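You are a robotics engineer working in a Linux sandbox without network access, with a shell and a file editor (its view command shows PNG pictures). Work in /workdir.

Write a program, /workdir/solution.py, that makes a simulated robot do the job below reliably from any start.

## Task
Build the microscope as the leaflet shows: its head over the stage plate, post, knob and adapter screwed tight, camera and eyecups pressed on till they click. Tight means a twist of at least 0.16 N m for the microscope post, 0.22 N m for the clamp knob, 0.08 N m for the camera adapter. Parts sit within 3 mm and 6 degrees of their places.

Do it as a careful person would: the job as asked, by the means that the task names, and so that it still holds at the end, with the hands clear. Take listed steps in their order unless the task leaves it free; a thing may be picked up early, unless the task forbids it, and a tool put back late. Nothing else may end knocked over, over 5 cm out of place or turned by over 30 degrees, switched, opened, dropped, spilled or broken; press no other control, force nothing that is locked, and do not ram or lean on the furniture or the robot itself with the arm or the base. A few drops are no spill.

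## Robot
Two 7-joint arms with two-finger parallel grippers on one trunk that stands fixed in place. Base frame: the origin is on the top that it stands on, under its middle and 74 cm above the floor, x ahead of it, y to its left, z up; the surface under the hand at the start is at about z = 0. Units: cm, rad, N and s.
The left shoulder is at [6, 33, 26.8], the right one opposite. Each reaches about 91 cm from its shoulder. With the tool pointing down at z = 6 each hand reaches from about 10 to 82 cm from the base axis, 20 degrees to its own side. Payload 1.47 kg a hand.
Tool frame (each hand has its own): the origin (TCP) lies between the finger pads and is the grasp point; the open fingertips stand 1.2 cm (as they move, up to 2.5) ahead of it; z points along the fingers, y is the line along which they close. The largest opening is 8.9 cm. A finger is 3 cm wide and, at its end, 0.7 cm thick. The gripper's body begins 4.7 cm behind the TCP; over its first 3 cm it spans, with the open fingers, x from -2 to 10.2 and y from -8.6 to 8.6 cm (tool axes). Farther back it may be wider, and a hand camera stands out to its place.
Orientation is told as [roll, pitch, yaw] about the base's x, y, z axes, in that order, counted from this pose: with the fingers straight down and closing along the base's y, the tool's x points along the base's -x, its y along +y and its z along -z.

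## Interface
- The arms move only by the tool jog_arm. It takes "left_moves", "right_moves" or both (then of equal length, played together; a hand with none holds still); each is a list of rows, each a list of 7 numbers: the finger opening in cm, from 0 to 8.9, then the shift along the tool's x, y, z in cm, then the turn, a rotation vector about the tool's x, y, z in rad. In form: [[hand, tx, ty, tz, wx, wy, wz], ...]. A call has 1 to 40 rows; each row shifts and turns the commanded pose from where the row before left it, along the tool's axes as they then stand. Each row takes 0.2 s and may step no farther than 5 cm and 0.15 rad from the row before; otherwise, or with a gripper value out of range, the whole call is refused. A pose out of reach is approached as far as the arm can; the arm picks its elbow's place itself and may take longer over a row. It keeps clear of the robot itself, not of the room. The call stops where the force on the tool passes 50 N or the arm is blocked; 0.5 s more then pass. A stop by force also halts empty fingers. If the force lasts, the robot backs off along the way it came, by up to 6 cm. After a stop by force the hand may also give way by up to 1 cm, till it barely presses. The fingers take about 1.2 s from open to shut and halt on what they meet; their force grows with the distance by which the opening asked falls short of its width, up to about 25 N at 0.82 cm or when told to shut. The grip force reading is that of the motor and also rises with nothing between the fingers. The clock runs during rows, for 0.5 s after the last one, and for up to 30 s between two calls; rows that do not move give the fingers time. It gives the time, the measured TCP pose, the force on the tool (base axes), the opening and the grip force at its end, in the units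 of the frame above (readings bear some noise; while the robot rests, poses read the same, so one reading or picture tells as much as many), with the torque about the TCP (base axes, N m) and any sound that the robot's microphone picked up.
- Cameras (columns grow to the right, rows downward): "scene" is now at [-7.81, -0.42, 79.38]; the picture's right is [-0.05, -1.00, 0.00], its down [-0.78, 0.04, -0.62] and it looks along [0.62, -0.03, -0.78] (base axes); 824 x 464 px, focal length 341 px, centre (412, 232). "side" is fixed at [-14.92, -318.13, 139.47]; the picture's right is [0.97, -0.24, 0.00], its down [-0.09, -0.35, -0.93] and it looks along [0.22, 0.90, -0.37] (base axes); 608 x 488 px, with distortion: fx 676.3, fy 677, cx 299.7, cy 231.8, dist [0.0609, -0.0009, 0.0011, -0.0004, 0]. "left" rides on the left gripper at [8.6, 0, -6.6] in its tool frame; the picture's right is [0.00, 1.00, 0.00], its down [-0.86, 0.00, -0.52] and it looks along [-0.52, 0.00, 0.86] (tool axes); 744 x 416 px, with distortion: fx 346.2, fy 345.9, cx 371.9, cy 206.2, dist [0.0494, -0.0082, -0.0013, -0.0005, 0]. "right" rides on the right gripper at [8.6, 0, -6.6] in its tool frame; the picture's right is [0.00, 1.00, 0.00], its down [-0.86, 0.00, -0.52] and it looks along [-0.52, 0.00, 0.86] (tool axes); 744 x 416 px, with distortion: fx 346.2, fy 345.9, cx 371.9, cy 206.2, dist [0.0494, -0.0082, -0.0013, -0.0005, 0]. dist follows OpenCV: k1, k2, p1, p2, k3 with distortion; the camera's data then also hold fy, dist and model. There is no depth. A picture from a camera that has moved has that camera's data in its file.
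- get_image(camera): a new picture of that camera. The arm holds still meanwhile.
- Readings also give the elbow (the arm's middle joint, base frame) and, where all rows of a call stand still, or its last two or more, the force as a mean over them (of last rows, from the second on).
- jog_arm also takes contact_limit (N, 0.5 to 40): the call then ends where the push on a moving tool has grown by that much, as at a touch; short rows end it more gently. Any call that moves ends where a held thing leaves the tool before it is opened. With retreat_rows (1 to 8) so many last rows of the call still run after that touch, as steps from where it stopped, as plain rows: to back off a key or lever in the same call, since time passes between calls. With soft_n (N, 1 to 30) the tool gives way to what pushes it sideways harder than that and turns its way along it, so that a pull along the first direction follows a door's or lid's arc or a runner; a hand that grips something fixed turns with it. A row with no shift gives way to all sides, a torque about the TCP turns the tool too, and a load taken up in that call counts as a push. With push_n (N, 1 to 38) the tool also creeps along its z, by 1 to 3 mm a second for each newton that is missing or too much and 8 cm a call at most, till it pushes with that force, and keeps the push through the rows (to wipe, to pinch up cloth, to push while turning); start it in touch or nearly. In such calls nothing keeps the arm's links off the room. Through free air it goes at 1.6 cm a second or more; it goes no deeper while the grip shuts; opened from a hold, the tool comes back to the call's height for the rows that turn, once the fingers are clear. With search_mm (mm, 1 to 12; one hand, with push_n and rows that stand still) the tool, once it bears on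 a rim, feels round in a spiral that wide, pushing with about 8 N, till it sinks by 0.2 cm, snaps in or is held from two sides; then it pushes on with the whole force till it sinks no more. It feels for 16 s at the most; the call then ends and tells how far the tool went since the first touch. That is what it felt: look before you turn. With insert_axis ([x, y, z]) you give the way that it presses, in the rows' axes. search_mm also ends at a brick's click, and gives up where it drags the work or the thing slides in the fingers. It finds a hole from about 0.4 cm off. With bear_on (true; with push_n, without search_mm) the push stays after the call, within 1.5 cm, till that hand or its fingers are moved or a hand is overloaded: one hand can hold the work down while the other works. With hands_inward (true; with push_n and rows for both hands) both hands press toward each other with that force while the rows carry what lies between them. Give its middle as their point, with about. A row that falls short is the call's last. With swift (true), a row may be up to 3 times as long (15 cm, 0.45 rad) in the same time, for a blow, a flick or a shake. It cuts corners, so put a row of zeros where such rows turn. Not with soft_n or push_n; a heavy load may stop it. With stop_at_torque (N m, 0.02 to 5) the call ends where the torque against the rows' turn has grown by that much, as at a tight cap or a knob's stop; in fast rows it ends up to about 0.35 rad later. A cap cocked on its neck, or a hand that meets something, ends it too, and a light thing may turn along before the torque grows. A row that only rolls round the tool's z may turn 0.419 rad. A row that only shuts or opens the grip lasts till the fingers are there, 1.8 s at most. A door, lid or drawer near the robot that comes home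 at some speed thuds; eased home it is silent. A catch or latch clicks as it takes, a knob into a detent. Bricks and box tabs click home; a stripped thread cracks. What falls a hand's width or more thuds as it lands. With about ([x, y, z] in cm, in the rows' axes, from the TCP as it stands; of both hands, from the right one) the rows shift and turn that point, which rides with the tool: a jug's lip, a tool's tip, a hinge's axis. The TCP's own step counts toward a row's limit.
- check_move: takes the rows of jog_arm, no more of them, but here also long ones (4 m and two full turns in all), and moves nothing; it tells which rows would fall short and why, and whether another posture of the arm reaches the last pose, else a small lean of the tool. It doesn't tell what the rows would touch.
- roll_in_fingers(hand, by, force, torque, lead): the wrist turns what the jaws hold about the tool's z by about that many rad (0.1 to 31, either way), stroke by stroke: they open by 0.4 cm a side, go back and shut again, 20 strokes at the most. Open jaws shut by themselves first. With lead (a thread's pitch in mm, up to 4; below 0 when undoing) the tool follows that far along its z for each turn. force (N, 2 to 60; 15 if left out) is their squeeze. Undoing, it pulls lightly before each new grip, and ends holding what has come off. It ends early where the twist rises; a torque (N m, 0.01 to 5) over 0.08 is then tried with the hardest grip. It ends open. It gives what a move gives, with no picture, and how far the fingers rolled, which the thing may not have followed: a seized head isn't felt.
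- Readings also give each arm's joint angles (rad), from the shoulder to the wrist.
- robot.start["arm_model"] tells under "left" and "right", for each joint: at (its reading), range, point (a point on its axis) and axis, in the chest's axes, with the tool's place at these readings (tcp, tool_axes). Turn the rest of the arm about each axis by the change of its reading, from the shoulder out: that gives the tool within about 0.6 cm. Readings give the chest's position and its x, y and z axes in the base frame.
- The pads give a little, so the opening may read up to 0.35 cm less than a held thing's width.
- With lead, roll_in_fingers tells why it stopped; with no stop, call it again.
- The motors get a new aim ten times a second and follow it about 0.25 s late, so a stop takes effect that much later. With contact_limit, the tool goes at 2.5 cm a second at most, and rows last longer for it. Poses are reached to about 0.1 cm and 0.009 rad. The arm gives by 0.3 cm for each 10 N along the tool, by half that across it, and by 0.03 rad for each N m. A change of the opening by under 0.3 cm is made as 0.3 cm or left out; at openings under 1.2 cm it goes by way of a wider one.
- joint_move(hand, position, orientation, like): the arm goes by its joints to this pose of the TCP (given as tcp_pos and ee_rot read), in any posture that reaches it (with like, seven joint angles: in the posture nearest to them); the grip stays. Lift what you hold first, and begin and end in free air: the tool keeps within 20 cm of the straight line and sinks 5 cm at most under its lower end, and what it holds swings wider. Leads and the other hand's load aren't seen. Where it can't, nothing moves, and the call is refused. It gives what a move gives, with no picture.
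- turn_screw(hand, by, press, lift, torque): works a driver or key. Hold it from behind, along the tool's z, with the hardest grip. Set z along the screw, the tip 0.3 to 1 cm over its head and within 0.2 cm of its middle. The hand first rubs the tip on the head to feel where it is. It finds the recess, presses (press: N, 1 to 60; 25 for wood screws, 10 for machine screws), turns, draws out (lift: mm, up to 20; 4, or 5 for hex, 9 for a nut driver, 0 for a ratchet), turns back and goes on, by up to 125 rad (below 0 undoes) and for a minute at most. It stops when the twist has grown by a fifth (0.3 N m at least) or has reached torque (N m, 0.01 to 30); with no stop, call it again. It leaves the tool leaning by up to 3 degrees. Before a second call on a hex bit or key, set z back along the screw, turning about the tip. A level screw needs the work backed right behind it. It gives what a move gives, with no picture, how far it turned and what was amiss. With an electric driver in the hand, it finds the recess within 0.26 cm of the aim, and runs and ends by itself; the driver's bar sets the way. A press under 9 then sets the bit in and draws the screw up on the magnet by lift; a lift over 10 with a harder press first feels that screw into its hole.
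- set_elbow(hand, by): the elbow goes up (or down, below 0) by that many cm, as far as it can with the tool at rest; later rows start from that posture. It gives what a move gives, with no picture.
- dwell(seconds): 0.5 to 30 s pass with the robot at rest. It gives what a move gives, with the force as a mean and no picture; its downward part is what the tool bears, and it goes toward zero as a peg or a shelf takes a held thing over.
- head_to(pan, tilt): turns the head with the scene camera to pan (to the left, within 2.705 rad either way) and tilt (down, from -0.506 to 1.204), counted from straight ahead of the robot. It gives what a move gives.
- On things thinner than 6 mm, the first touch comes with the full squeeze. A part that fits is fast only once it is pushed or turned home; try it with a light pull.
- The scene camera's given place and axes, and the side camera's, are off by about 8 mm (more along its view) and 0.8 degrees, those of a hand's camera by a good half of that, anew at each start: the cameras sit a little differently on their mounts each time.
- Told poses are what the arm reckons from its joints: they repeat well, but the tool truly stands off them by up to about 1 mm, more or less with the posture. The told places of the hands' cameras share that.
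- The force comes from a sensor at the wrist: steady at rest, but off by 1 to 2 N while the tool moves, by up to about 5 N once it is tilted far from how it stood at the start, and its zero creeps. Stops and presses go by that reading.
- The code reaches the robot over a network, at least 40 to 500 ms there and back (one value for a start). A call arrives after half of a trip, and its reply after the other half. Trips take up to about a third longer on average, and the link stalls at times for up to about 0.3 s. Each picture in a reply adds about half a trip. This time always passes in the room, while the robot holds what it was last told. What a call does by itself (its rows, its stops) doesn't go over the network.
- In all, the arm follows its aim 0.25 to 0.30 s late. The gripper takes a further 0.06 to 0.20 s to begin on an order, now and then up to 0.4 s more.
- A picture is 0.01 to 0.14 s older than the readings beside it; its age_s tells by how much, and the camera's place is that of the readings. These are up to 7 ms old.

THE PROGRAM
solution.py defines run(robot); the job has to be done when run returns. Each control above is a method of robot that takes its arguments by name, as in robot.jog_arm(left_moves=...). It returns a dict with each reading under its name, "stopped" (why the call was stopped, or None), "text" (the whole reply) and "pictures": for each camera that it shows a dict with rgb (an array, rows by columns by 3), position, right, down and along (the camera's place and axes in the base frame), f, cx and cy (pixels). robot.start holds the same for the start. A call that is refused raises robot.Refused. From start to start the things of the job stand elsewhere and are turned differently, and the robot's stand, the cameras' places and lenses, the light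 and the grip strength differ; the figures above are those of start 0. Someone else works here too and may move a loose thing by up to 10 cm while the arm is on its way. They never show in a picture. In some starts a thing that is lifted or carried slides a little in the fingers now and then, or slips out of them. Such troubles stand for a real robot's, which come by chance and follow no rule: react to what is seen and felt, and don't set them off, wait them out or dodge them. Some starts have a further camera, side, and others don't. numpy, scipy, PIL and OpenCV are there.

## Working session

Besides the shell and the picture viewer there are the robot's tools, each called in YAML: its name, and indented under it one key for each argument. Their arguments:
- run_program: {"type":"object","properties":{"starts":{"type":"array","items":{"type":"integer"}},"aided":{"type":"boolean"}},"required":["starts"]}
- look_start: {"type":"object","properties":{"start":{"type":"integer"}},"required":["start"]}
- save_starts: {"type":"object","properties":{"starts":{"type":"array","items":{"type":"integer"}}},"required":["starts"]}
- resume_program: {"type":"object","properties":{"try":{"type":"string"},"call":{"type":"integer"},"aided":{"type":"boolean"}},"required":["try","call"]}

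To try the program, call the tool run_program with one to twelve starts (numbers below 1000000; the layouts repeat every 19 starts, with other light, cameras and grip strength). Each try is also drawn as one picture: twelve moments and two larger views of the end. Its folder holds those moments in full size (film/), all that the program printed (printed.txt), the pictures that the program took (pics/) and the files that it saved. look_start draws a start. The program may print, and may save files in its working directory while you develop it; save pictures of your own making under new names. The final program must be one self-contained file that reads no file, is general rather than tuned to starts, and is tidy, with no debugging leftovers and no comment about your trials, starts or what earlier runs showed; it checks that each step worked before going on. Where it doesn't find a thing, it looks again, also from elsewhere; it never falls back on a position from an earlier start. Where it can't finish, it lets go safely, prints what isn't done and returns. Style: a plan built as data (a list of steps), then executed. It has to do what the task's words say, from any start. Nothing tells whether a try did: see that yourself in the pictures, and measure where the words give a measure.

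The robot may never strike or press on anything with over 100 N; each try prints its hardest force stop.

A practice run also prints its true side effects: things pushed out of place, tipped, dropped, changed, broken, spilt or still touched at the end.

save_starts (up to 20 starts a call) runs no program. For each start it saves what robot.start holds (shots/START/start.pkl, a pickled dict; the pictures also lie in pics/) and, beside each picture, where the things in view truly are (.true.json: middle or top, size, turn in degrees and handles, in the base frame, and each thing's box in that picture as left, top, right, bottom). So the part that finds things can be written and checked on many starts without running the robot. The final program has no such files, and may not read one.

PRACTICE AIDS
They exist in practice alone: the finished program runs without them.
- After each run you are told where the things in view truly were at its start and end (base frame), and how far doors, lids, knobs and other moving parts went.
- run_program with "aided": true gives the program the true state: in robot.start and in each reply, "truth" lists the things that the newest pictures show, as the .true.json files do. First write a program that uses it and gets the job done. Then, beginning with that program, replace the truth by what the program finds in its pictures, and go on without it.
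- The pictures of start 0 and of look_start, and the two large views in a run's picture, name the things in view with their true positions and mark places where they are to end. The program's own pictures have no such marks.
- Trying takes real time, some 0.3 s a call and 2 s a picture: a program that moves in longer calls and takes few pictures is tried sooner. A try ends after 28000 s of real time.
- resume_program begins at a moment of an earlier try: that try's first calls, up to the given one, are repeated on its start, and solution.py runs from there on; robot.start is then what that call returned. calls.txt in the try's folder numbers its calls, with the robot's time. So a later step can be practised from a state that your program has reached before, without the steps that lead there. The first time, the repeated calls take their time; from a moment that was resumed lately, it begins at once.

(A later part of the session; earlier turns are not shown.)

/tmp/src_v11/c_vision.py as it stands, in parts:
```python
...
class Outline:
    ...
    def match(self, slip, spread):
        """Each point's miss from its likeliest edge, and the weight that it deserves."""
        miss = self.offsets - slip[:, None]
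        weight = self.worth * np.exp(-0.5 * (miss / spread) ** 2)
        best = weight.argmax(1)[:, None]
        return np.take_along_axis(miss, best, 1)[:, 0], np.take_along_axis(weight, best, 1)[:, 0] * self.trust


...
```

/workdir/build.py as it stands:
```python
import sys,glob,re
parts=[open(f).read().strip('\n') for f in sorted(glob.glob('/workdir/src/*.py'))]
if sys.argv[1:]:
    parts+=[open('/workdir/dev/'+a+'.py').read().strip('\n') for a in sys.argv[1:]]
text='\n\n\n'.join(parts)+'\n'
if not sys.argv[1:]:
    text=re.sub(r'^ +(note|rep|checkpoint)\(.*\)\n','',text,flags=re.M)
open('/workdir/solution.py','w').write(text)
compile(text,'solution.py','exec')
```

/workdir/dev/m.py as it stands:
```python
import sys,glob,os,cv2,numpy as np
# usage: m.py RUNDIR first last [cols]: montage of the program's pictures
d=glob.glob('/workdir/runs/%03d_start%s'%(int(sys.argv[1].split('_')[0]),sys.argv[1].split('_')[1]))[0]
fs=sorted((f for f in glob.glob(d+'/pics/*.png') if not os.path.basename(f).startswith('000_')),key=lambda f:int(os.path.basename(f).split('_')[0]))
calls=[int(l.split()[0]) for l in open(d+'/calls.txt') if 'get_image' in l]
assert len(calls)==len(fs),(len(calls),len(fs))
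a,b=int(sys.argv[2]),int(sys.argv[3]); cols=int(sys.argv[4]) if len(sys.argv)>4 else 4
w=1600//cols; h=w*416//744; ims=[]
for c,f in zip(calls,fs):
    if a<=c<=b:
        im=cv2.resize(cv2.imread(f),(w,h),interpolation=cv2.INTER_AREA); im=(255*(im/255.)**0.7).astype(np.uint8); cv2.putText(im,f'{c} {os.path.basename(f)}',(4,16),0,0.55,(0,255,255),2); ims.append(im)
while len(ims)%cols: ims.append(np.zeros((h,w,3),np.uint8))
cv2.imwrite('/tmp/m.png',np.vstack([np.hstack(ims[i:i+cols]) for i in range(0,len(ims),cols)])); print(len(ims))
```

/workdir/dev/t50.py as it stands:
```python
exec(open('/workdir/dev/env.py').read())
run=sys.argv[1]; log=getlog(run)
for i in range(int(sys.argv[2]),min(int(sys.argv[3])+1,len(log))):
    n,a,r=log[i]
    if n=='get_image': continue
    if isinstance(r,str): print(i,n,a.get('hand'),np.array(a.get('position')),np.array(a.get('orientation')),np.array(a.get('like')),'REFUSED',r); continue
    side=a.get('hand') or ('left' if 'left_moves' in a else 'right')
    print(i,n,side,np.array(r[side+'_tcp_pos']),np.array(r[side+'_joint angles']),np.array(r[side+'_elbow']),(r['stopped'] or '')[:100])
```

```bash
cd /workdir && cat src/i_lookout.py
```

```text
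# ---------------------------------------------------------------- looking

SEEKING_ORDER = ('head', 'focus arm', 'sleeve', 'post', 'camera', 'knob', 'stage plate', 'eyepiece', 'eyepiece',
                 'adapter', 'lamp', 'lamp', 'eyecup', 'eyecup')
# How far a built part, with all on it, may have moved since it was seen: along and about its own axes.
PLAY = {'base': (0.3, 0.3, 0.08, 0.005, 0.005, 0.03), 'focus arm': (0.06, 0.06, 0.04, 0.012, 0.012, 0.04),
        'head': (0.08, 0.08, 0.04, 0.012, 0.012, 0.08)}
# How a held part may have moved between the fingers, in the tool's axes.
SMALL_SLIDES = [np.eye(4), *(pose(s * 0.7 * axis) for s in (-1, 1) for axis in (X, Z)),
                *(turned(s * 0.15 * Y) for s in (-1, 1))]
LARGE_SLIDES = [*(pose((0.7 * x, 0, 0.7 * z)) for x in range(-3, 4) for z in range(5)),
                *(turned(s * angle * Y) for s in (-1, 1) for angle in (0.3, 0.45, 0.6, 0.8))]
# Each station of a sweep: x and y of its target on the mat, and the camera's distance, heading and dip.
FIRST_SWEEP = ((0, 24, 38, PI / 2, 1.3), (-12, 24, 36, PI, 1.2), (0, 26, 38, -PI / 2, 1.3), (10, 22, 34, 0, 1.15))
SECOND_SWEEP = ((-18, 8, 34, PI, 1.3), (-12, 32, 28, 2.4, 1.2), (8, 36, 28, 0.8, 1.2), (12, 10, 28, 0, 1.3))


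class Lookout:
    """Takes the hand cameras to where they see well, and keeps the bench's poses up to date."""

    def __init__(self, bench):
        self.bench = bench

    def look_along(self, hand, target, distance, heading, dip):
        """A view from about the given direction, or None."""
        changes = [(turn, -rise) for turn in (0, 0.3, -0.3, 0.6, -0.6) for rise in (0, 0.1, 0.2)]
        tools = [vantage(target, distance, heading + turn, dip + sink) for turn, sink in changes]
        index = self.bench.go_to_any(hand, tools, np.abs(changes) @ (6, 10))
        return None if index is None else hand.look()

    def look_at(self, hand, thing, earlier=(), distance=18.0):
        """A view of a thing from a free side, unlike the sides that the `earlier` eyes see it from."""
        middle, others = thing.middle(), self.bench.solids([thing])
        points = apply(thing.T, hull_points(thing.kind)[::9])
        distance += 0.5 * np.linalg.norm(np.ptp(points, axis=0))
        tools = [vantage(middle, distance + farther, heading, dip) for farther in (0, 7)
                 for heading in np.arange(12) * PI / 6 for dip in (0.6, 0.8, 1.0, 1.25)]
        costs = []
        for tool in tools:
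            eye = (tool @ CAMERA_MOUNT)[:3, 3]
            hidden = first_hit(others, eye, unit(points - eye))[0] < np.linalg.norm(points - eye, axis=1) - 0.5
            alike_view = sum(ramp(angle_between(eye - middle, other - middle), 0.9, 0.2) for other in earlier)
            costs.append(8 * hidden.mean() + 4 * alike_view + 0.2 * np.linalg.norm(eye - middle))
        if self.bench.go_to_any(hand, tools, np.array(costs)) is None:
            raise NoWay(f'the {hand.side} hand finds no view of the {thing.kind}')
        return hand.look()

    def look_twice(self, hand, thing):
        first = self.look_at(hand, thing)
        return [first, self.look_at(hand, thing, [first.eye])]

    def look_around(self, hand, target, distance):
        """Views of a place from above, from three sides; a far place is viewed from as near as the arm gets."""
        self.bench.give_way_to(hand)
        out = (target - hand.arm.points[1]) * (1, 1, 0)
        target = target - unit(out) * max(np.linalg.norm(out) - 60, 0)
        views = [self.look_along(hand, target, distance, heading * hand.outward, 1.3)
                 for heading in (-PI / 2, PI, PI / 2)]
        return [view for view in views if view]

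    def sweep(self, hand, stations=FIRST_SWEEP):
        """Views of the hand's half of the bench."""
        side, mat = hand.outward, self.bench.one('mat').T
        views = [self.look_along(hand, apply(mat, (x, side * y + 2, 0)), distance, side * heading, dip)
                 for x, y, distance, heading, dip in stations]
        return [view for view in views if view]

    def sweep_all(self, first, stations):
        views = []
        for hand in (first, self.bench.other(first)):
            self.bench.give_way_to(hand)
            views += self.sweep(hand, stations)
        return views

    def assume_base(self, base, berth=6.0):
        """Lays the bench out around the base; the parts, and the easel give or take `berth`, are not yet seen."""
        bench = self.bench
        base = pose((*base[:2, 3], MAT_TOP), spin(Z * yaw_of(base)))
        mat = shifted(base, -Z * MAT_TOP)
        bench.set_room(pose(mat[:3, 3]))
        bench.built['base'] = Thing('base', base, True)
        bench.things = [Thing('mat', mat), bench.built['base']]
        bench.unseen = [block('white', (-27, 24), (-42, 48), (0, 13), T=pose(mat[:3, 3])),
                        *(s.moved(pose((x, y, 0))) for x in (17.5, mat[0, 3] - 25) for y in (-berth, berth)
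                          for s in MODELS['leaflet'])]

    def seek_base_from_above(self, picture):
        scene = View(picture)
        scene.set_white(white_of([scene]))
        self.assume_base(pose(seek_base([scene], (25, -45), (80, 45), 0.5)[1][:3, 3]))

    def park_both(self):
        """Takes the hands up and aside; for an arm that stands within the easel's berth, the berth is narrowed."""
        bench, base = self.bench, self.bench.one('base').T
        for hand in bench.hands:
            for berth in (6, 4, 2, 0):
                self.assume_base(base, berth)
                with suppress(NoWay):
                    bench.park(hand)
                    break
        self.assume_base(base)

    def calibrate_on_base(self, hand):
        """Views of the base on which the hand's camera has been calibrated, and the base's pose in them."""
        bench = self.bench
        for distance in (28, 34, 25):
            base = bench.one('base').T
            views = self.look_around(hand, apply(base, 1.3 * Z), distance)
            base, strength = calibrate(hand, views, base) if len(views) > 1 else (base, 0.0)
            note('calibrated', hand.side, len(views), base[:2, 3], yaw_of(base), strength)
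            if strength > 0.4:
                return views, base
            hand.mount = np.eye(4)
            bench.park(hand)
            self.seek_base_from_above(hand.call('get_image', camera='scene')['pictures']['scene'])
        raise Trouble('the base is not to be seen')

    def find_things(self, views):
        """The things that the views show, and whether all of them are seen well enough."""
        bench, mat = self.bench, self.bench.one('mat').T
        chart = Chart(views, mat[:2, 3] + (-30, -42), mat[:2, 3] + (25, 50), 0.25, bench.ground)
        found = [find_leaflet(views, mat)]
        known = [bench.one('base'), Thing('fixtures', mat), Thing('leaflet', found[0][1])]
        for kind in SEEKING_ORDER:
            found.append(find_part(bench, chart, kind, known))
            known.append(Thing(kind, found[-1][1]))
            note('found', kind, known[-1].T[:3, 3], found[-1][0])
        return known[1:], min(strength for strength, _ in found) >= SEEN

    def survey(self, picture):
        """Finds the base, calibrates both hand cameras on it, and finds the leaflet and the parts."""
        bench, views, bases = self.bench, [], []
        self.seek_base_from_above(picture)
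        self.park_both()
        for hand in bench.hands:
            base_views, base = self.calibrate_on_base(hand)
            bases.append(base)
            hand.bias = (bases[0] - base)[:3, 3]
            self.assume_base(bases[0])
            views += base_views + self.sweep(hand)
        things, sure = self.find_things(views)
        if not sure:
            things, _ = self.find_things(views + self.sweep_all(hand, SECOND_SWEEP))
        bench.things, bench.unseen = bench.things + things, []

    def refit(self, thing, views):
        """Corrects a part's pose by close views; returns how well it is seen."""
        others = self.bench.solids([thing])
        if thing.sunk:
            play = (0.08, 0.005, 0.005) if thing.built else (0.5, 0.1, 0.1)
            freedom = freedom_on_ground(thing.kind, thing.T, 0.3, *play)
            T, strength = fit(views, MODELS[thing.kind], thing.T, freedom, others, (8, 4, 2))
        else:
            T, strength = max((fit_loose(views, thing.kind, start, others, shift=0.4)
                               for start in leanings(self.bench, thing.kind, thing.T)), key=lambda f: f[1])
        note('refit', thing.kind, (T - thing.T)[:3, 3], 'up', T[2, :3], strength)
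        if strength >= SEEN:
            thing.T = T
        return strength

    def is_gone(self, thing, view):
        """Whether a view that should show a part shows that it is no longer in its place."""
        others = self.bench.solids([thing])
        if hidden_share(view, thing, others) > 0.6:
            return False
        shifts = thing.T[:3, :3].T @ swing(Z, thing.middle() - view.eye) * (0.3, 0.3, 0.03)
        T, strength = fit([view], MODELS[thing.kind], thing.T, np.vstack([shifts, np.zeros((3, 3))]), others)
        note('there', thing.kind, (T - thing.T)[:3, 3], strength)
        return strength < 0.15 or gap(T, thing.T)[0] > 0.45

    def seek_near(self, thing, views, reach, middle=None):
        """How well a part is seen at its likeliest place within `reach` of where it was, and its pose there."""
        bench, middle = self.bench, thing.middle()[:2] if middle is None else middle
        known = [other for other in bench.things if other is not thing and other.kind != 'mat'] + thing.mirages
        chart = Chart(views, middle - reach, middle + reach, 0.25, bench.ground, bench.solids([thing]))
        strength, T = find_part(bench, chart, thing.kind, known, thing.upset)
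        note('seek', thing.kind, None if T is None else T[:3, 2:].T, strength)
        return strength, T

    def find_again(self, thing, hand):
        """Looks for a part that has moved or fallen: first around where it was, then twice over the whole bench."""
        bench, target, was = self.bench, np.r_[thing.middle()[:2], 1.0], thing.T
        bench.unseen = [block('white', (-14, 14), (-14, 14), (0, 12), T=pose(target))]
        bench.unseen += thing.solids() if thing.sunk else []
        thing.T = pose(target * (1, 1, 0)) @ all_rests(thing.kind)[0]
        try:
            views = self.look_around(hand, target, 34)
            strength, T = self.seek_near(thing, views, 17) if views else (0.0, None)
            for stations, enough in ((FIRST_SWEEP, WELL_SEEN + 0.1), (SECOND_SWEEP, WELL_SEEN)):
                if strength < enough:
                    views += self.sweep_all(hand, stations)
                    strength, T = self.seek_near(thing, views, 48, bench.one('mat').T[:2, 3])
        finally:
            bench.unseen, thing.T = [], was if thing.sunk else thing.T
        if strength < SEEN:
            thing.missed = []
            raise Lost(f'the {thing.kind} is not to be found')
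        thing.T, thing.sunk = T, 0.0

    def examine(self, hand, thing):
        """Finds a loose part's exact pose from two close views, and returns them."""
        if any(gap(thing.T, mirage.T)[0] < 2.5 for mirage in thing.mirages):
            self.find_again(thing, hand)
        for _ in range(2):
            self.bench.give_way_to(hand)
            views = self.look_twice(hand, thing)
            strength = self.refit(thing, views)
            if strength < (PLAINLY_SEEN if thing.upset else WELL_SEEN) and not thing.sunk:
                other_strength, T = self.seek_near(thing, views, 13)
                if other_strength > max(strength + 0.05, SEEN):
                    thing.T = T
                    strength = self.refit(thing, views)
            if strength >= SEEN:
                thing.T = right_end_up(thing, views, self.bench.solids([thing]))
                return views
            self.find_again(thing, hand)
        raise Trouble(f'the {thing.kind} is not seen clearly')

    def refit_microscope(self, views, place):
        """Corrects the poses of all that is built, as they show around a place; returns how well they are seen."""
        bench = self.bench
        names = [name for name in PLAY if name in bench.built]
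        groups, play = [bench.riders(name) for name in names], np.array([PLAY[name] for name in names])
        groups = [[thing for thing in group if thing not in upper] for group, upper in zip(groups, [*groups[1:], []])]
        frames = [pose(place), *(group[0].T for group in groups[1:])]
        bodies = [([s.moved(inverse(frame)) for thing in group for s in thing.solids()], bench.solids(group))
                  for frame, group in zip(frames, groups)]

        def poses(values):
            chain, move = [], np.eye(4)
            for frame, change in zip(frames, values.reshape(-1, 6) * play):
                chain.append(move @ nudged(frame, change))
                move = chain[-1] @ inverse(frame)
            return chain

        values, strength = fit_linked(views, bodies, poses, play.size, (14, 8, 4, 2))
        note('microscope', values.reshape(-1, 6) * play * (1, 1, 1, 57.3, 57.3, 57.3), strength)
        if strength >= SEEN:
            found = poses(values)
            level = pose(found[0][:3, 3], spin(Z * yaw_of(found[0]))) @ inverse(found[0])
            for group, frame, T in zip(groups, frames, found):
                for thing in group:
                    thing.T = level @ T @ inverse(frame) @ thing.T
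        return strength

    def review(self, hand, thing):
        """Views of a part on the microscope, by which all that is built has been placed anew, even if it was moved."""
        bench, base = self.bench, self.bench.built['base'].T
        views = self.look_twice(hand, thing)
        if self.refit_microscope(views, thing.middle()) < WELL_SEEN:
            views += self.look_around(hand, base[:3, 3], 42)
            found = seek_base(views, base[:2, 3] - 25, base[:2, 3] + 25, 0.3)[1]
            for rider in bench.riders('base'):
                rider.T = found @ inverse(base) @ rider.T
            self.refit_microscope(views, found[:3, 3])
        return views

    def sight_seat(self, step, view, held):
        """The pose of a seat as a close view shows it: by the built solids around its mouth, then by its host."""
        bench, seat = self.bench, self.bench.seat_of(step)
        T = mouth = pose(apply(seat, step.depth * Z))
        for things, slack in ((list(bench.built.values()), 0.3), ([bench.built[step.host]], 0.1)):
            solids = [s.moved(inverse(mouth)) for thing in things for s in thing.solids()
                      if s.distance(mouth[:3, 3]) < 10]
            others, freedom = [*bench.solids(things), *held.solids()], np.diag([slack, slack, 0.08, 0, 0, 0])[:, :3]
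            found, strength = fit([view], solids, T, freedom, others, (8, 4, 2) if slack > 0.1 else (3, 2))
            if strength < WELL_SEEN and slack > 0.1:
                found, strength = max((fit([view], solids, shifted(T, 0.5 * np.array(by)), freedom, others, (8, 4, 2))
                                       for by in (0 * X, X, -X, Y, -Y)), key=lambda f: f[1])
            note('sight', (found - mouth)[:3, 3], strength)
            T = found if strength >= SEEN else T
        return T @ inverse(mouth) @ seat

    def refit_load(self, hand, view):
        """Corrects how the held part sits in the fingers, where it may have slid or tipped; False if it isn't seen.

        One view tells distance poorly, so a small change along the line of sight is not believed.
        """
        thing, grip = hand.load, hand.grip
        if thing.kind in GIVE and hand.width < hand.load_width - 0.3:  # squashed out of shape
            return True
        at, axes = grip[:3, 3], grip[:3, :3].T
        shifts = [np.r_[axis * size, 0, 0, 0] for axis, size in zip(axes, (0.3, 0.05, 0.3))]
        turns = [np.r_[np.cross(at, axis), axis] * size for axis, size in zip(axes, (0.01, 0.06, 0.01))]
        pinched = min(MODELS[thing.kind], key=lambda s: s.distance(apply(grip, (fingertip(hand.width) - 1) * Z)))
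        if pinched.corner == pinched.half[0] and thing.kind not in ROUND:  # a round piece may roll between the pads
            turns.append(0.08 * np.r_[np.cross(pinched.T[:3, 3], pinched.T[:3, 2]), pinched.T[:3, 2]])
        was, freedom = view.tool @ inverse(grip), np.transpose(shifts + turns)
        T, strength = fit([view], MODELS[thing.kind], was, freedom, (), (4, 3, 2))
        for slides in (SMALL_SLIDES, LARGE_SLIDES):
            fits = [fit([view], MODELS[thing.kind], view.tool @ slide @ inverse(grip), freedom, (), (12, 6, 3, 2))
                    for slide in slides]
            note('load fits', strength, np.sort([f[1] for f in fits])[::-1][:5])
            better = [f for f in fits if f[1] > max(strength + 0.1, 0.27)]
            T, strength = max([(T, strength), *better], key=lambda f: f[1])
            if strength >= WELL_SEEN:
                break
        moved, sight = apply(T, at) - apply(was, at), unit(apply(was, at) - view.eye)
        T = shifted(T, -sight * (moved @ sight) * ramp(np.linalg.norm(moved), 0.45, 0.25))
        note('load', thing.kind, (inverse(view.tool) @ T @ grip)[:3, 3], spin_vector((inverse(view.tool) @ T @ grip)[:3, :3]), 'sight', moved @ sight, strength)
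        if strength >= SEEN:
            hand.grip = inverse(T) @ view.tool
        return strength >= SEEN or thing.kind in GIVE

    def seat_error(self, step, thing, views):
        """Fits a part at its seat; returns how well it is seen there, and its shift and turn from the seat."""
        bench = self.bench
        seat, others = bench.seat_of(step), bench.solids([thing])
        freedom = freedom_on_ground(thing.kind, seat, 0.3, 0.3, 0.05, 0.1)
        T, strength = fit(views, MODELS[thing.kind], seat, freedom, others)
        error = inverse(seat) @ T
        note('seated', step.name, error[:3, 3], spin_vector(error[:3, :3]) * 57.3, strength)
        return strength, error[:3, 3], spin_vector(error[:3, :3])
```

```bash
cd /workdir && python3 dev/m.py 44_139 205 229 3; python3 dev/t50.py 44_139 205 228 | cut -c1-70
```

```text
9
205 joint_move right [51.06 -4.98 29.68] [ 0.85  0.19  0.06  1.81 -0.9
206 joint_move right [ 55.48 -11.13  25.81] [ 0.62  0.28 -0.03  1.64 -
207 joint_move right [ 62.   -15.95  26.2 ] [ 0.3   0.38 -0.01  1.45  
209 joint_move right [ 62.45 -10.03  26.31] [ 0.38  0.48  0.01  1.29 -
210 joint_move right [61.99 -4.16 26.19] [ 0.49  0.59 -0.01  1.13 -0.0
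212 joint_move right [ 62.18 -10.18  23.73] [ 0.36  0.46  0.01  1.41  
214 jog_arm right [ 62.22 -10.53  19.91] [ 0.34  0.47  0.02  1.51  0.0
215 jog_arm right [ 62.19 -10.28  16.36] [ 0.34  0.5   0.03  1.56  0.0
217 jog_arm right [ 62.2  -10.78  23.39] [ 0.33  0.44  0.03  1.44  0.0
218 joint_move right [63.01 -8.33 26.9 ] [ 0.34  0.37  0.02  1.49  0.1
220 joint_move right [ 62.89 -13.79  25.61] [ 0.28  0.35 -0.03  1.54  
221 joint_move right [ 62.16 -18.9   24.47] [ 0.17  0.33 -0.01  1.59  
223 joint_move right [ 62.17 -18.87  32.46] [ 0.16  0.33 -0.01  1.37  
224 joint_move right [62.14 -9.97 23.28] [ 0.4   0.48 -0.    1.38 -0.0
226 jog_arm right [62.13 -9.78 20.07] [0.39 0.49 0.   1.46 0.   1.19 1
227 jog_arm right [62.22 -9.88 16.51] [0.39 0.52 0.   1.52 0.   1.1  1
```

View /tmp/m.png

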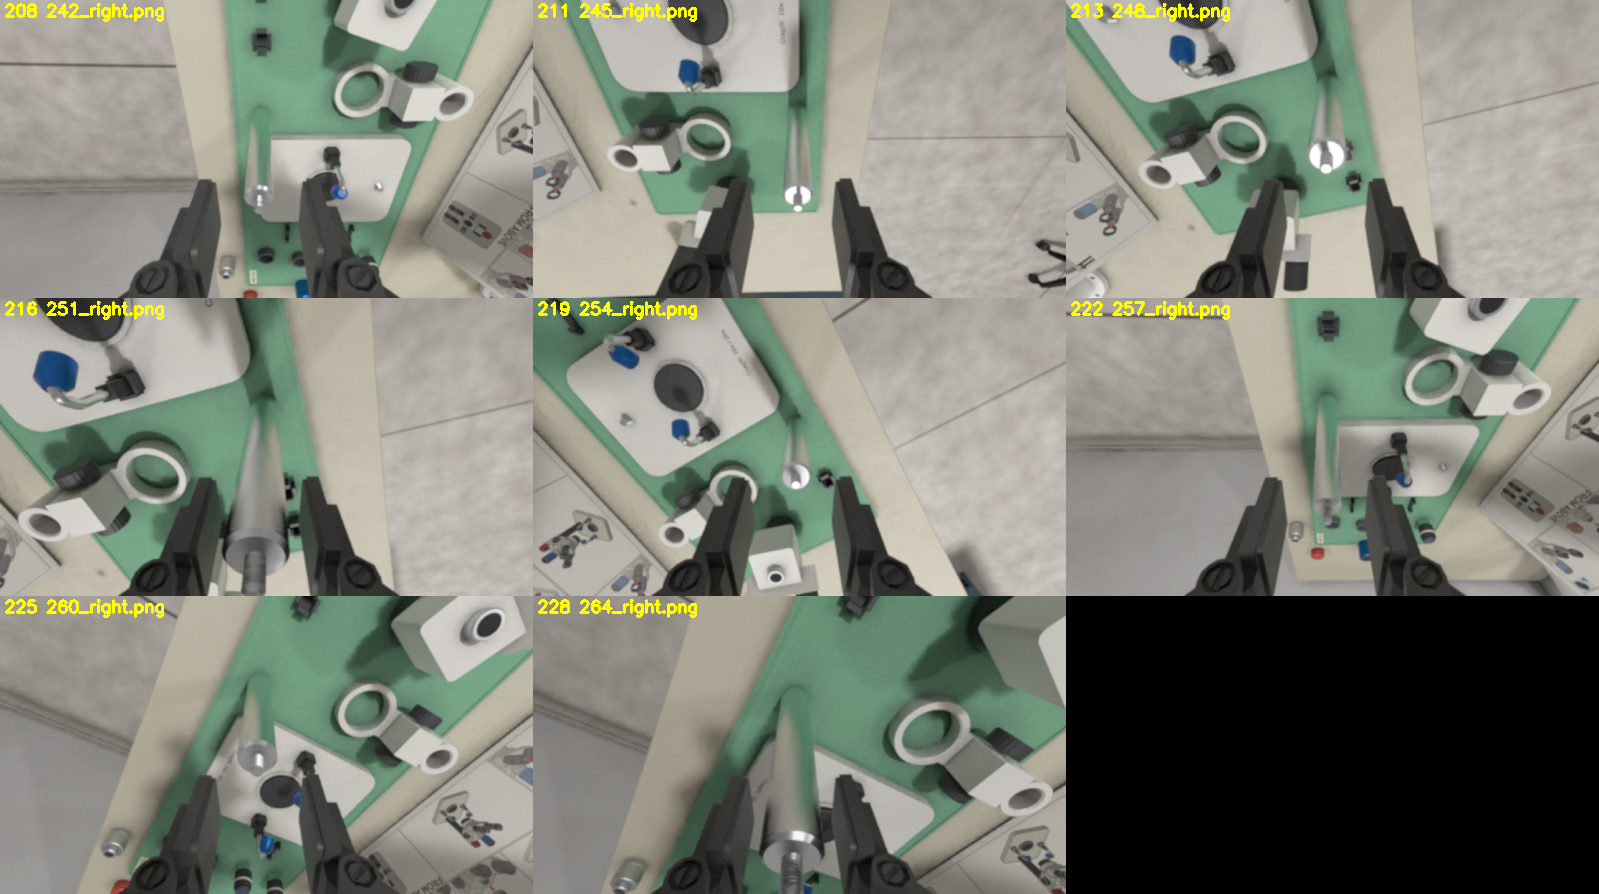

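```bash
cd /workdir && grep -n "SEEN" src/f_survey.py src/c_vision.py | head -5; python3 - <<'E'
import glob,re,numpy as np,collections
S=collections.defaultdict(list); TH=collections.defaultdict(list)
for f in sorted(glob.glob('/workdir/runs/0[34]*/notes.txt')):
    for l in open(f):
        m=re.match(r'\[(\d+)\] refit (.*?) \[(.*?)\] up \[(.*?)\] (.*)',l)
        if m:
            up=[float(x) for x in m[4].split()]
            S[m[2]+(' standing' if m[2]=='post' and abs(up[2])>0.9 else '')].append((float(m[5]),f.split('/')[3],m[1]))
        m=re.match(r'\[(\d+)\] there (.*?) \[(.*?)\] (.*)',l)
        if m: TH[m[2]].append(float(m[4]))
for k,v in S.items():
    a=np.array([x[0] for x in v]); print(k,len(a),np.percentile(a,[0,2,10,50]).round(2), 'there',np.percentile(TH.get(k.replace(' standing',''),[0]),[0,2,10,50]).round(2))
print(sorted(S['post standing'])[:10])
E
sed -n 1,110p src/f_survey.py
```

```text
src/f_survey.py:5:SEEN, WELL_SEEN, PLAINLY_SEEN = 0.2, 0.32, 0.52
src/f_survey.py:227:        if is_free(Thing(kind, T), among=[o for o in known if o.built or o.kind == kind or strength < WELL_SEEN]):
src/f_survey.py:237:        if not fallen or len(places) == 4 or max(fitted, key=lambda f: f[0])[1] > PLAINLY_SEEN:
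src/f_survey.py:250:    if laid[0] >= WELL_SEEN + 0.1 * (kind == 'lamp'):
camera 73 [0.02 0.17 0.42 0.52] there [0.23 0.24 0.31 0.41]
eyepiece 179 [0.   0.28 0.33 0.45] there [0.   0.25 0.27 0.39]
eyecup 205 [0.   0.27 0.42 0.51] there [0.05 0.32 0.37 0.46]
stage plate 87 [0.01 0.32 0.52 0.63] there [0.01 0.18 0.42 0.56]
lamp 327 [0.01 0.16 0.49 0.59] there [0.02 0.3  0.36 0.52]
post 62 [0.32 0.35 0.39 0.46] there [0.15 0.2  0.26 0.32]
post standing 64 [0.19 0.26 0.3  0.36] there [0.15 0.2  0.26 0.32]
sleeve 72 [0.01 0.01 0.49 0.57] there [0.3  0.34 0.45 0.55]
focus arm 77 [0.02 0.22 0.42 0.47] there [0.26 0.26 0.33 0.39]
knob 91 [0.01 0.59 0.61 0.69] there [0.02 0.23 0.38 0.56]
head 58 [0.41 0.43 0.47 0.58] there [0.21 0.22 0.37 0.47]
adapter 66 [0.03 0.39 0.47 0.58] there [0.03 0.28 0.37 0.54]
[(0.19, '031_start75', '211'), (0.26, '032_start82', '181'), (0.26, '044_start139', '213'), (0.27, '044_start141', '249'), (0.28, '031_start75', '209'), (0.28, '031_start75', '239'), (0.3, '032_start84', '227'), (0.3, '039_start119', '210'), (0.31, '032_start82', '183'), (0.31, '044_start139', '211')]

# ---------------------------------------------------------------- finding things

MAT_COLOUR = np.array([0.425, 0.68, 0.535])
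SEEN, WELL_SEEN, PLAINLY_SEEN = 0.2, 0.32, 0.52


def white_of(views):
    """How a camera reads white, judged by the green mat, since white itself may be overexposed."""
    rgb = np.vstack([view.raw[::2, ::2].reshape(-1, 3) for view in views]).astype(float)
    green = (rgb[:, 1] > 1.25 * rgb[:, 0]) & (rgb[:, 1] > 1.08 * rgb[:, 2]) & (rgb[:, 1] > 30)
    return np.percentile(rgb[green], 80, axis=0) / MAT_COLOUR if green.sum() > 200 else np.percentile(rgb, 90, axis=0)


def seek_base(views, low, high, cell):
    """The rough pose of the white base on its green mat, with a score."""
    pattern = [block('green', (-14, 14), (-16, 16), (0, MAT_TOP)), *Thing('base', pose(Z * MAT_TOP)).solids()]
    score, T = Chart(views, low, high, cell).seek(pattern, np.arange(-0.3, 0.31, 0.05), 1)[0]
    return score, shifted(T, Z * MAT_TOP)


def calibrate(hand, views, base):
    """Finds how the hand's camera really sits, and the base's pose, from views of the base."""
    hand.white = white_of(views)
    for view in views:
        view.set_white(hand.white)
    base = seek_base(views, base[:2, 3] - 20, base[:2, 3] + 20, 0.3)[1]
    prior = np.array([0.4, 0.4, 0.4, 0.01, 0.01, 0.01, 1, 1, 0.05, 1e-3, 1e-3, 0.03])
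    values, strength = np.zeros(12), 0.0
    for reach in (14, 9, 5, 3, 2):
        outlines = outlines_of(views, MODELS['base'], nudged(base, values[6:]))
        for outline in outlines:
            outline.search(nudged(base, values[6:]), reach)

        def slips(guess):
            return [o.slip(nudged(base, guess[6:]), nudged(o.view.told, guess[:6])) for o in outlines]

        values = settle(outlines, slips, max(0.7, reach / 2), prior / 2, values)
        strength = support(outlines, slips(values))
        hand.mount = nudged(np.eye(4), values[:6])
        for view in views:
            view.set_mount(hand.mount)
    return nudged(base, values[6:]), strength


def resting(kind, axes):
    """The pose at the origin in which a model that is turned by `axes` stands on z = 0."""
    points = hull_points(kind) @ np.transpose(axes)
    return pose(-np.r_[(points.min(0) + points.max(0))[:2] / 2, points[:, 2].min()], axes)


def usual_rests(kind):
    """How a part lies when it is laid out."""
    if kind == 'lamp':
        return [resting(kind, spin(X * s * PI / 2 - s * X * 0.04)) for s in (-1, 1)]
    if kind == 'post':
        return [shifted(resting(kind, spin(Y * PI / 2)), Z * 0.45)]
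    return [resting(kind, np.eye(3))]


@cache
def all_rests(kind):
    """How a part may lie after a fall: on any face of its hull that has the centre of mass over it."""
    volumes = [s.half[2] * (np.prod(s.half[:2]) - np.prod(s.half[:2] - s.wall) * bool(s.wall)) for s in MODELS[kind]]
    faces = -ConvexHull(hull_points(kind) - np.average([s.T[:3, 3] for s in MODELS[kind]], 0, volumes)).equations
    faces = faces[np.argsort(faces[:, 3])]
    ups, heights, found = faces[:, :3], faces[:, 3], []
    for up in ups[(heights[:, None] * ups @ ups.T <= heights + 1e-4).all(1)]:
        up = np.array([-math.hypot(*up[:2]), 0, up[2]]) if kind in ROUND else up
        if all(up @ other < 0.95 for other in found) and (up[2] > -0.99 or kind not in (*ENDS_ALIKE, 'lamp', 'post')):
            found.append(up)
    return [resting(kind, swing(up, Z)) for up in found]


def useful_rests(thing):
    """How a part may be put down, the best for a new grip first: upright, or for a lamp on its side. Last, as it is."""
    best = Y * math.copysign(1, thing.T[2, 1]) if thing.kind == 'lamp' else Z
    return [*sorted(all_rests(thing.kind), key=lambda rest: -rest[2, :3] @ best), resting(thing.kind, thing.T[:3, :3])]


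def freedom_on_ground(kind, T, shift, lift, tilt, turn):
    """The motions of a part at rest that a fit may use, as columns in the part's own axes."""
    back, middle = T[:3, :3].T, Thing(kind, np.eye(4)).middle()
    columns = [np.r_[back @ v, 0, 0, 0] for v in (X * shift, Y * shift, Z * lift)]
    for v in (X * tilt, Y * tilt, Z * turn):
        about = back @ v * ((1, 1, 0) if kind in ROUND else 1)
        columns.append(np.r_[np.cross(middle, about), about])
    return np.transpose(columns)


def fit_loose(views, kind, T, others, reaches=(8, 4, 2), shift=0.6):
    return fit(views, MODELS[kind], T, freedom_on_ground(kind, T, shift, 0.25, 0.1, 0.2), others, reaches)


def leanings(bench, kind, T):
    """The pose T of a part and, if it is a small one over a step in the ground, that pose tipped down the step."""
    points = apply(T, hull_points(kind))
    heights = bench.ground(points[:, :2] + np.array([(0.6, 0.6), (-0.6, -0.6)])[:, None]).mean(0)
    uphill, middle, poses = unit(np.r_[(heights - heights.mean()) @ points[:, :2], 0]), pose(points.mean(0)), [T]
    for lean in (0.15, 0.3) if np.ptp(heights) and np.ptp(points[:, :2], axis=0).max() < 8 else ():
        leaning = middle @ turned(np.cross(uphill, Z) * lean) @ inverse(middle) @ T
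        corners = apply(leaning, hull_points(kind))
        poses.append(shifted(leaning, Z * (bench.ground(corners[:, :2]) - corners[:, 2]).max()))
    return poses


@cache
def skin(kind):
    """Points spread over a model's surface, with their outward normals and their colours."""
    def distances(points):
```

```bash
cd /workdir && awk -F'[][]' '$2>=205 && $2<=222' runs/031_start75/notes.txt | cut -c1-160; grep -n "'post'" -A3 src/b_parts.py | head -12; sed -n 60,100p src/b_parts.py; sed -n 75,215p src/c_vision.py
```

```text
[205] leg post 0.02 left 0 0.00 [43.64 -8.1   2.27] True
[209] refit post [ 0.26  0.16 -0.17] up [ 0.03 -0.01  1.  ] 0.28
[209] seek post [[ 1.   -0.04  0.03] /  [41.35 42.5   7.96]] 0.24
[209] leg post 0.02 left 0 0.00 [43.64 -8.1   2.27] True
[211] there post [ 0.06 -0.14 -0.04] 0.20
[211] refit post [ 0.07 -0.09  0.08] up [-0.03  0.    1.  ] 0.19
[213] descent  [-0.01 -0.    0.02] [ 0.2 -0.2  0. ]
[214] there post [-0.01 -0.13 -0.01] 0.19
[215] width 2.48 2.49 [ 0.1 -0.4  0. ] 27.7
[216] lifted None 2.48 [ 0.  -0.2 -2.5]
[217] load fits 0.28 [0.35 0.34 0.33 0.32 0.31]
[217] load fits 0.28 [0.35 0.34 0.33 0.32 0.32]
[217] load post [ 0.12 -0.01  0.02] [ 0.   -0.01  0.  ] sight -0.29 0.28
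[219] load fits 0.38 [0.46 0.45 0.42 0.41 0.38]
[219] load post [0.05 0.02 0.04] [ 0. -0.  0.] sight -0.25 0.38
[220] == post hover t 433.80
[221] load fits 0.38 [0.41 0.41 0.39 0.39 0.36]
[221] load post [0.05 0.02 0.06] [ 0.    0.02 -0.  ] sight 0.08 0.38
[221] TROUBLE the post is held askew None ['', '']
33:    'post': [rod('metal', 0, 16.65, 1.245), rod('metal', 16.65, 18.05, 0.35), rod('black', -0.01, 0, 0.5)],
34-    'sleeve': [rod('black', 0, 11.0, 1.67, 1.33)],
35-    'focus arm': [rod('white', 0, 6.0, 1.97, 1.34), block('white', (1.6, 4.88), (-1.9, 1.9), (0, 6.0)),
36-                  *(rod('black', (3.25, s * 2.2, 3.3), (3.25, s * 3.63, 3.3), 1.6) for s in (-1, 1)),
--
49:ROUND = {'stage plate', 'post', 'sleeve', 'knob', 'adapter', 'camera', 'eyepiece', 'eyecup'}
50-ENDS_ALIKE = {'stage plate', 'sleeve', 'eyecup'}
51-
52-
class Thing:
    """A thing on the bench with its pose, as last seen.

    `sunk` is how far it must be drawn along its axis to be free, `rolled` how far it has been screwed on;
    `failed` lists the hands and grips that failed on it, `missed` the poses at which the fingers closed on nothing,
    `stops` those at which it has been put down, and `dropped` tells whether it has ever left the fingers.
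    """
    kind: str
    T: np.ndarray
    built: bool = False
    sunk: float = 0.0
    rolled: float = 0.0
    failed: list = field(default_factory=list)
    missed: list = field(default_factory=list)
    stops: list = field(default_factory=list)
    dropped: bool = False

    @property
    def upset(self):
        """Whether it may lie in any way, and no longer as it was laid out."""
        return self.dropped or len(self.failed) > 1

    @property
    def doubted(self):
        """Whether a picture that fails to show it is reason to break off; after some failures, touch decides."""
        return not self.built and len(self.failed) < 3

    @property
    def mirages(self):
        """Where it seemed to lie after a fall, though the fingers closed on nothing there more than once."""
        return [Thing(self.kind, T) for T in self.missed
                if self.dropped and sum(gap(T, other)[0] < 2.5 for other in self.missed) > 1]

    def solids(self):
        return [s.moved(self.T) for s in MODELS[self.kind]]

    def middle(self):
        points = hull_points(self.kind)
        return apply(self.T, (points.min(0) + points.max(0)) / 2)

        return ((pixels > margin) & (pixels < self.size - 1 - margin)).all(-1)

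    def read(self, image, pixels):
        """Interpolated values of an image at a two-dimensional array of pixels."""
        grid = pixels.astype(np.float32) - np.float32(0.5)
        return cv2.remap(image, grid[..., 0], grid[..., 1], cv2.INTER_LINEAR, borderMode=cv2.BORDER_REPLICATE)


class Outline:
    """The edges of a model at pose T that one view can see, with the colour due on each side (-1: background)."""

    def __init__(self, view, solids, T, others=(), pitch=3.0):
        self.view = view
        eye = apply(inverse(T), view.eye)
        pixel = np.linalg.norm(eye) / view.focal[0]
        found = [s.edges(eye, pitch * pixel) for s in solids]
        points, along = (np.vstack([f[k] for f in found]) for k in (0, 1))
        owner = np.concatenate([np.full(len(f[0]), i) for i, f in enumerate(found)])
        depth, rays = np.linalg.norm(points - eye, axis=1), unit(points - eye)
        across = unit(np.cross(rays, along))
        keep = view.inside(view.project(apply(T, points))) & (np.abs((rays * along).sum(1)) < 0.97)
        colours = np.array([COLOURS.index(s.colour) for s in solids] + [-1])
        screens = [s.moved(inverse(T)) for s in [*view.screens, *others]]
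        sides = []
        for sign in (-1, 1):
            sides.append(first_hit(solids, eye, unit(rays + sign * across * 0.7 / view.focal[0])))
            keep &= first_hit(screens, eye, unit(rays + sign * across * 3.0 / view.focal[0]))[0] > depth - 0.3
        (t0, n0, i0), (t1, n1, i1) = sides
        keep &= np.maximum(t0, t1) > depth - 0.1
        keep &= (i0 == owner) | (i1 == owner)
        same = colours[i0] == colours[i1]
        keep &= ~same | ((n0 * n1).sum(1) < 0.8) & ~np.array([s.smooth for s in solids])[owner]
        self.points, self.across, self.owner = points[keep], across[keep], owner[keep]
        self.sides = np.c_[colours[i0], colours[i1]][keep]
        self.trust = np.where(same, 0.4, 1.0)[keep]

    def locate(self, T, camera=None):
        """The edge points' pixels and the unit normals there."""
        at = self.view.project(apply(T, self.points), camera)
        return at, unit(self.view.project(apply(T, self.points + 0.01 * self.across), camera) - at)

    def profile(self, T, reach):
        """Steps along each normal, the contrast there, and how well an edge there suits the model (0 to 1)."""
        view = self.view
        self.at, self.normal = self.locate(T)
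        steps = np.arange(-reach - 2, reach + 2.1, 0.5)
        line = self.at[:, None] + steps[:, None] * self.normal[:, None]
        sideways = (self.normal[:, ::-1] * [1, -1])[:, None]
        rgb = sum(view.read(view.rgb, line + k * sideways) for k in (-1, 0, 1)) / 3
        rise = rgb[:, 6:-2] - rgb[:, 2:-6]
        contrast = np.sqrt((rise ** 2).mean(-1))
        light = np.minimum(rgb[:, 8:].mean(-1), rgb[:, :-8].mean(-1))
        suits = 1 - np.exp(-np.maximum(contrast - 0.008, 0) / (0.025 + 0.07 * light))
        shares = {c: view.read(view.colour[c], line) for c in np.unique(self.sides) if c >= 0}
        for side, (own, other) in enumerate(((slice(None, -8), slice(8, None)), (slice(8, None), slice(None, -8)))):
            for c, share in shares.items():
                rows = self.sides[:, side] == c
                suits[rows] *= 0.2 + 0.8 * share[rows, own]
                rows &= self.sides[:, 1 - side] != c
                if c == BLACK:
                    suits[rows] *= np.where(rise[rows].mean(-1) * (1 - 2 * side) > 0, 1.0, 0.2)
                if c != METAL:
                    suits[rows] *= 1 - 0.6 * share[rows, other]
        return steps[4:-4], contrast, suits

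    def search(self, T, reach):
        """Finds up to three likely edges within `reach` pixels of each point."""
        steps, contrast, suits = self.profile(T, reach + 0.5)
        before, middle, after = contrast[:, :-2], contrast[:, 1:-1], contrast[:, 2:]
        worth = np.where((middle >= before) & (middle > after), suits[:, 1:-1], 0)
        offset = steps[1:-1] + 0.25 * (before - after) / np.minimum(before - 2 * middle + after, -1e-6)
        best = np.argsort(-worth, 1)[:, :3]
        self.offsets, self.worth = np.take_along_axis(offset, best, 1), np.take_along_axis(worth, best, 1)

    def slip(self, T, camera=None):
        """How far each point has moved along its normal since the search."""
        return ((self.view.project(apply(T, self.points), camera) - self.at) * self.normal).sum(1)

    def match(self, slip, spread):
        """Each point's miss from its likeliest edge, and the weight that it deserves."""
        miss = self.offsets - slip[:, None]
        weight = self.worth * np.exp(-0.5 * (miss / spread) ** 2)
        best = weight.argmax(1)[:, None]
        return np.take_along_axis(miss, best, 1)[:, 0], np.take_along_axis(weight, best, 1)[:, 0] * self.trust


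def nudged(T, by):
    """T shifted by by[:3] and turned by by[3:], in its own axes."""
    return T @ pose(by[:3], spin(by[3:]))


def settle(outlines, slips, spread, prior, values):
    """Improves parameters so that slips(parameters), a list with one array an outline, meets the found edges.

    `prior` holds the parameters' likely sizes.
    """
    base = np.concatenate(slips(values))
    jacobian = np.stack([np.concatenate(slips(values + 1e-4 * e)) - base for e in np.eye(len(values))], 1) / 1e-4
    for _ in range(5):
        miss, weight = map(np.concatenate, zip(*(o.match(s, spread) for o, s in zip(outlines, slips(values)))))
        weighted = jacobian.T * weight
        information = weighted @ jacobian + np.diag(1 / prior ** 2)
        values = values + np.linalg.solve(information, weighted @ miss - values / prior ** 2)
    return values


def outlines_of(views, solids, T, others=()):
    return [o for o in (Outline(view, solids, T, others) for view in views) if len(o.points) >= 12]


def support(outlines, slips):
    """The share of the model's visible edges that lie on edges in the pictures; small solids count for more."""
    owner = np.concatenate([o.owner for o in outlines])
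    matched = np.bincount(owner, np.concatenate([o.match(slip, 1.0)[1] for o, slip in zip(outlines, slips)]))
    due = np.bincount(owner, np.concatenate([o.trust for o in outlines]))
    return (matched / np.sqrt(due + 3)).sum() / (1 + (due / np.sqrt(due + 3)).sum())


def fit_linked(views, bodies, poses, count, reaches):
    """The `count` parameters for which bodies at poses(parameters) meet the edges in the views, and their support.

    A body is a list of solids with a list of the solids that may hide it. A parameter is likely to lie within 1.
    """
    values, strength = np.zeros(count), 0.0
    for reach in reaches:
        now = poses(values)
        found = {o: k for k, (solids, others) in enumerate(bodies) for o in outlines_of(views, solids, now[k], others)}
        if not found:
            return values, 0.0
        for outline, k in found.items():
            outline.search(now[k], reach)

        def slips(guess):
            moved = poses(guess)
            return [outline.slip(moved[k]) for outline, k in found.items()]

        values = settle(found, slips, max(0.7, reach / 2.5), np.full(count, 0.5), values)
        strength = support(found, slips(values))
    return values, strength
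```

```bash
cd /workdir && python3 build.py && python3 dev/lint.py; wc -l solution.py; grep -nE "note\(|rep\(|checkpoint|truth|open\(|pickle|import " solution.py; grep -nE "#" solution.py | grep -v "^.*# -----" | cut -c1-170; md5sum solution.py; cp solution.py /tmp/solution_v11.py; cp -r src/. /tmp/src_v11/
```

```text
unused global _
UNDEFINED move {'stride'}
2505 lines; 0 over 120
2504 solution.py
6:import math
7:from contextlib import contextmanager, suppress
8:from dataclasses import dataclass, field
9:from functools import cache
10:from itertools import islice, product
12:import cv2
13:import numpy as np
14:from scipy.sparse.csgraph import shortest_path
15:from scipy.spatial import ConvexHull
16:from scipy.spatial.transform import Rotation
215:GRAZE = 0.12  # the mat counts as this much thinner, so that fingertips may come down on it
227:# Each model stands on its own z = 0, the way up that it has in the finished microscope.
315:TAKEN_FOR = {METAL: (WHITE, SLATE), WHITE: (METAL,), SLATE: (BLACK, METAL), BLACK: (SLATE,)}  # colours that look alike
695:        # Each stretch of the arm: its link, its two ends and its radius.
904:AMPLE_ROOM = (TRAVEL_ROOM, TRAVEL_ROOM, 4.5, 4.5)  # for the other arm, the links, the gripper and the load
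1371:SLACK = 0.4  # a part may be let go this far over the ground, where the fingers come down first
1372:GIVE = {'eyecup': 1.0}  # rubber is squeezed by only so much; crushed flat, it jumps away as it springs back
1468:# Where else the fingers can close on a part: its width, a point between the pads, the way they close, and the roll.
1575:    for stop in thing.stops[1:]:  # a part that keeps being put down is tried elsewhere
1785:# How far a built part, with all on it, may have moved since it was seen: along and about its own axes.
1788:# How a held part may have moved between the fingers, in the tool's axes.
1793:# Each station of a sweep: x and y of its target on the mat, and the camera's distance, heading and dip.
2053:        if thing.kind in GIVE and hand.width < hand.load_width - 0.3:  # squashed out of shape
2059:        if pinched.corner == pinched.half[0] and thing.kind not in ROUND:  # a round piece may roll between the pads
2102:        self.joining = None  # the hand that has begun to join a part and has not finished
2104:    # ---- carrying
2187:    # ---- joining
2207:            if step.depth < 0.5:  # too shallow to feel whether the part bears on the rim
2216:            if astray() > 0.4 and not hand.heard_click:  # it may have slid down the outside, tipping in the fingers
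2302:    # ---- a whole step
2403:    # ---- setting built parts straight
2459:    # ---- the plan's steps and its end
178f388141cedd8a19f83615245b9627  solution.py
```

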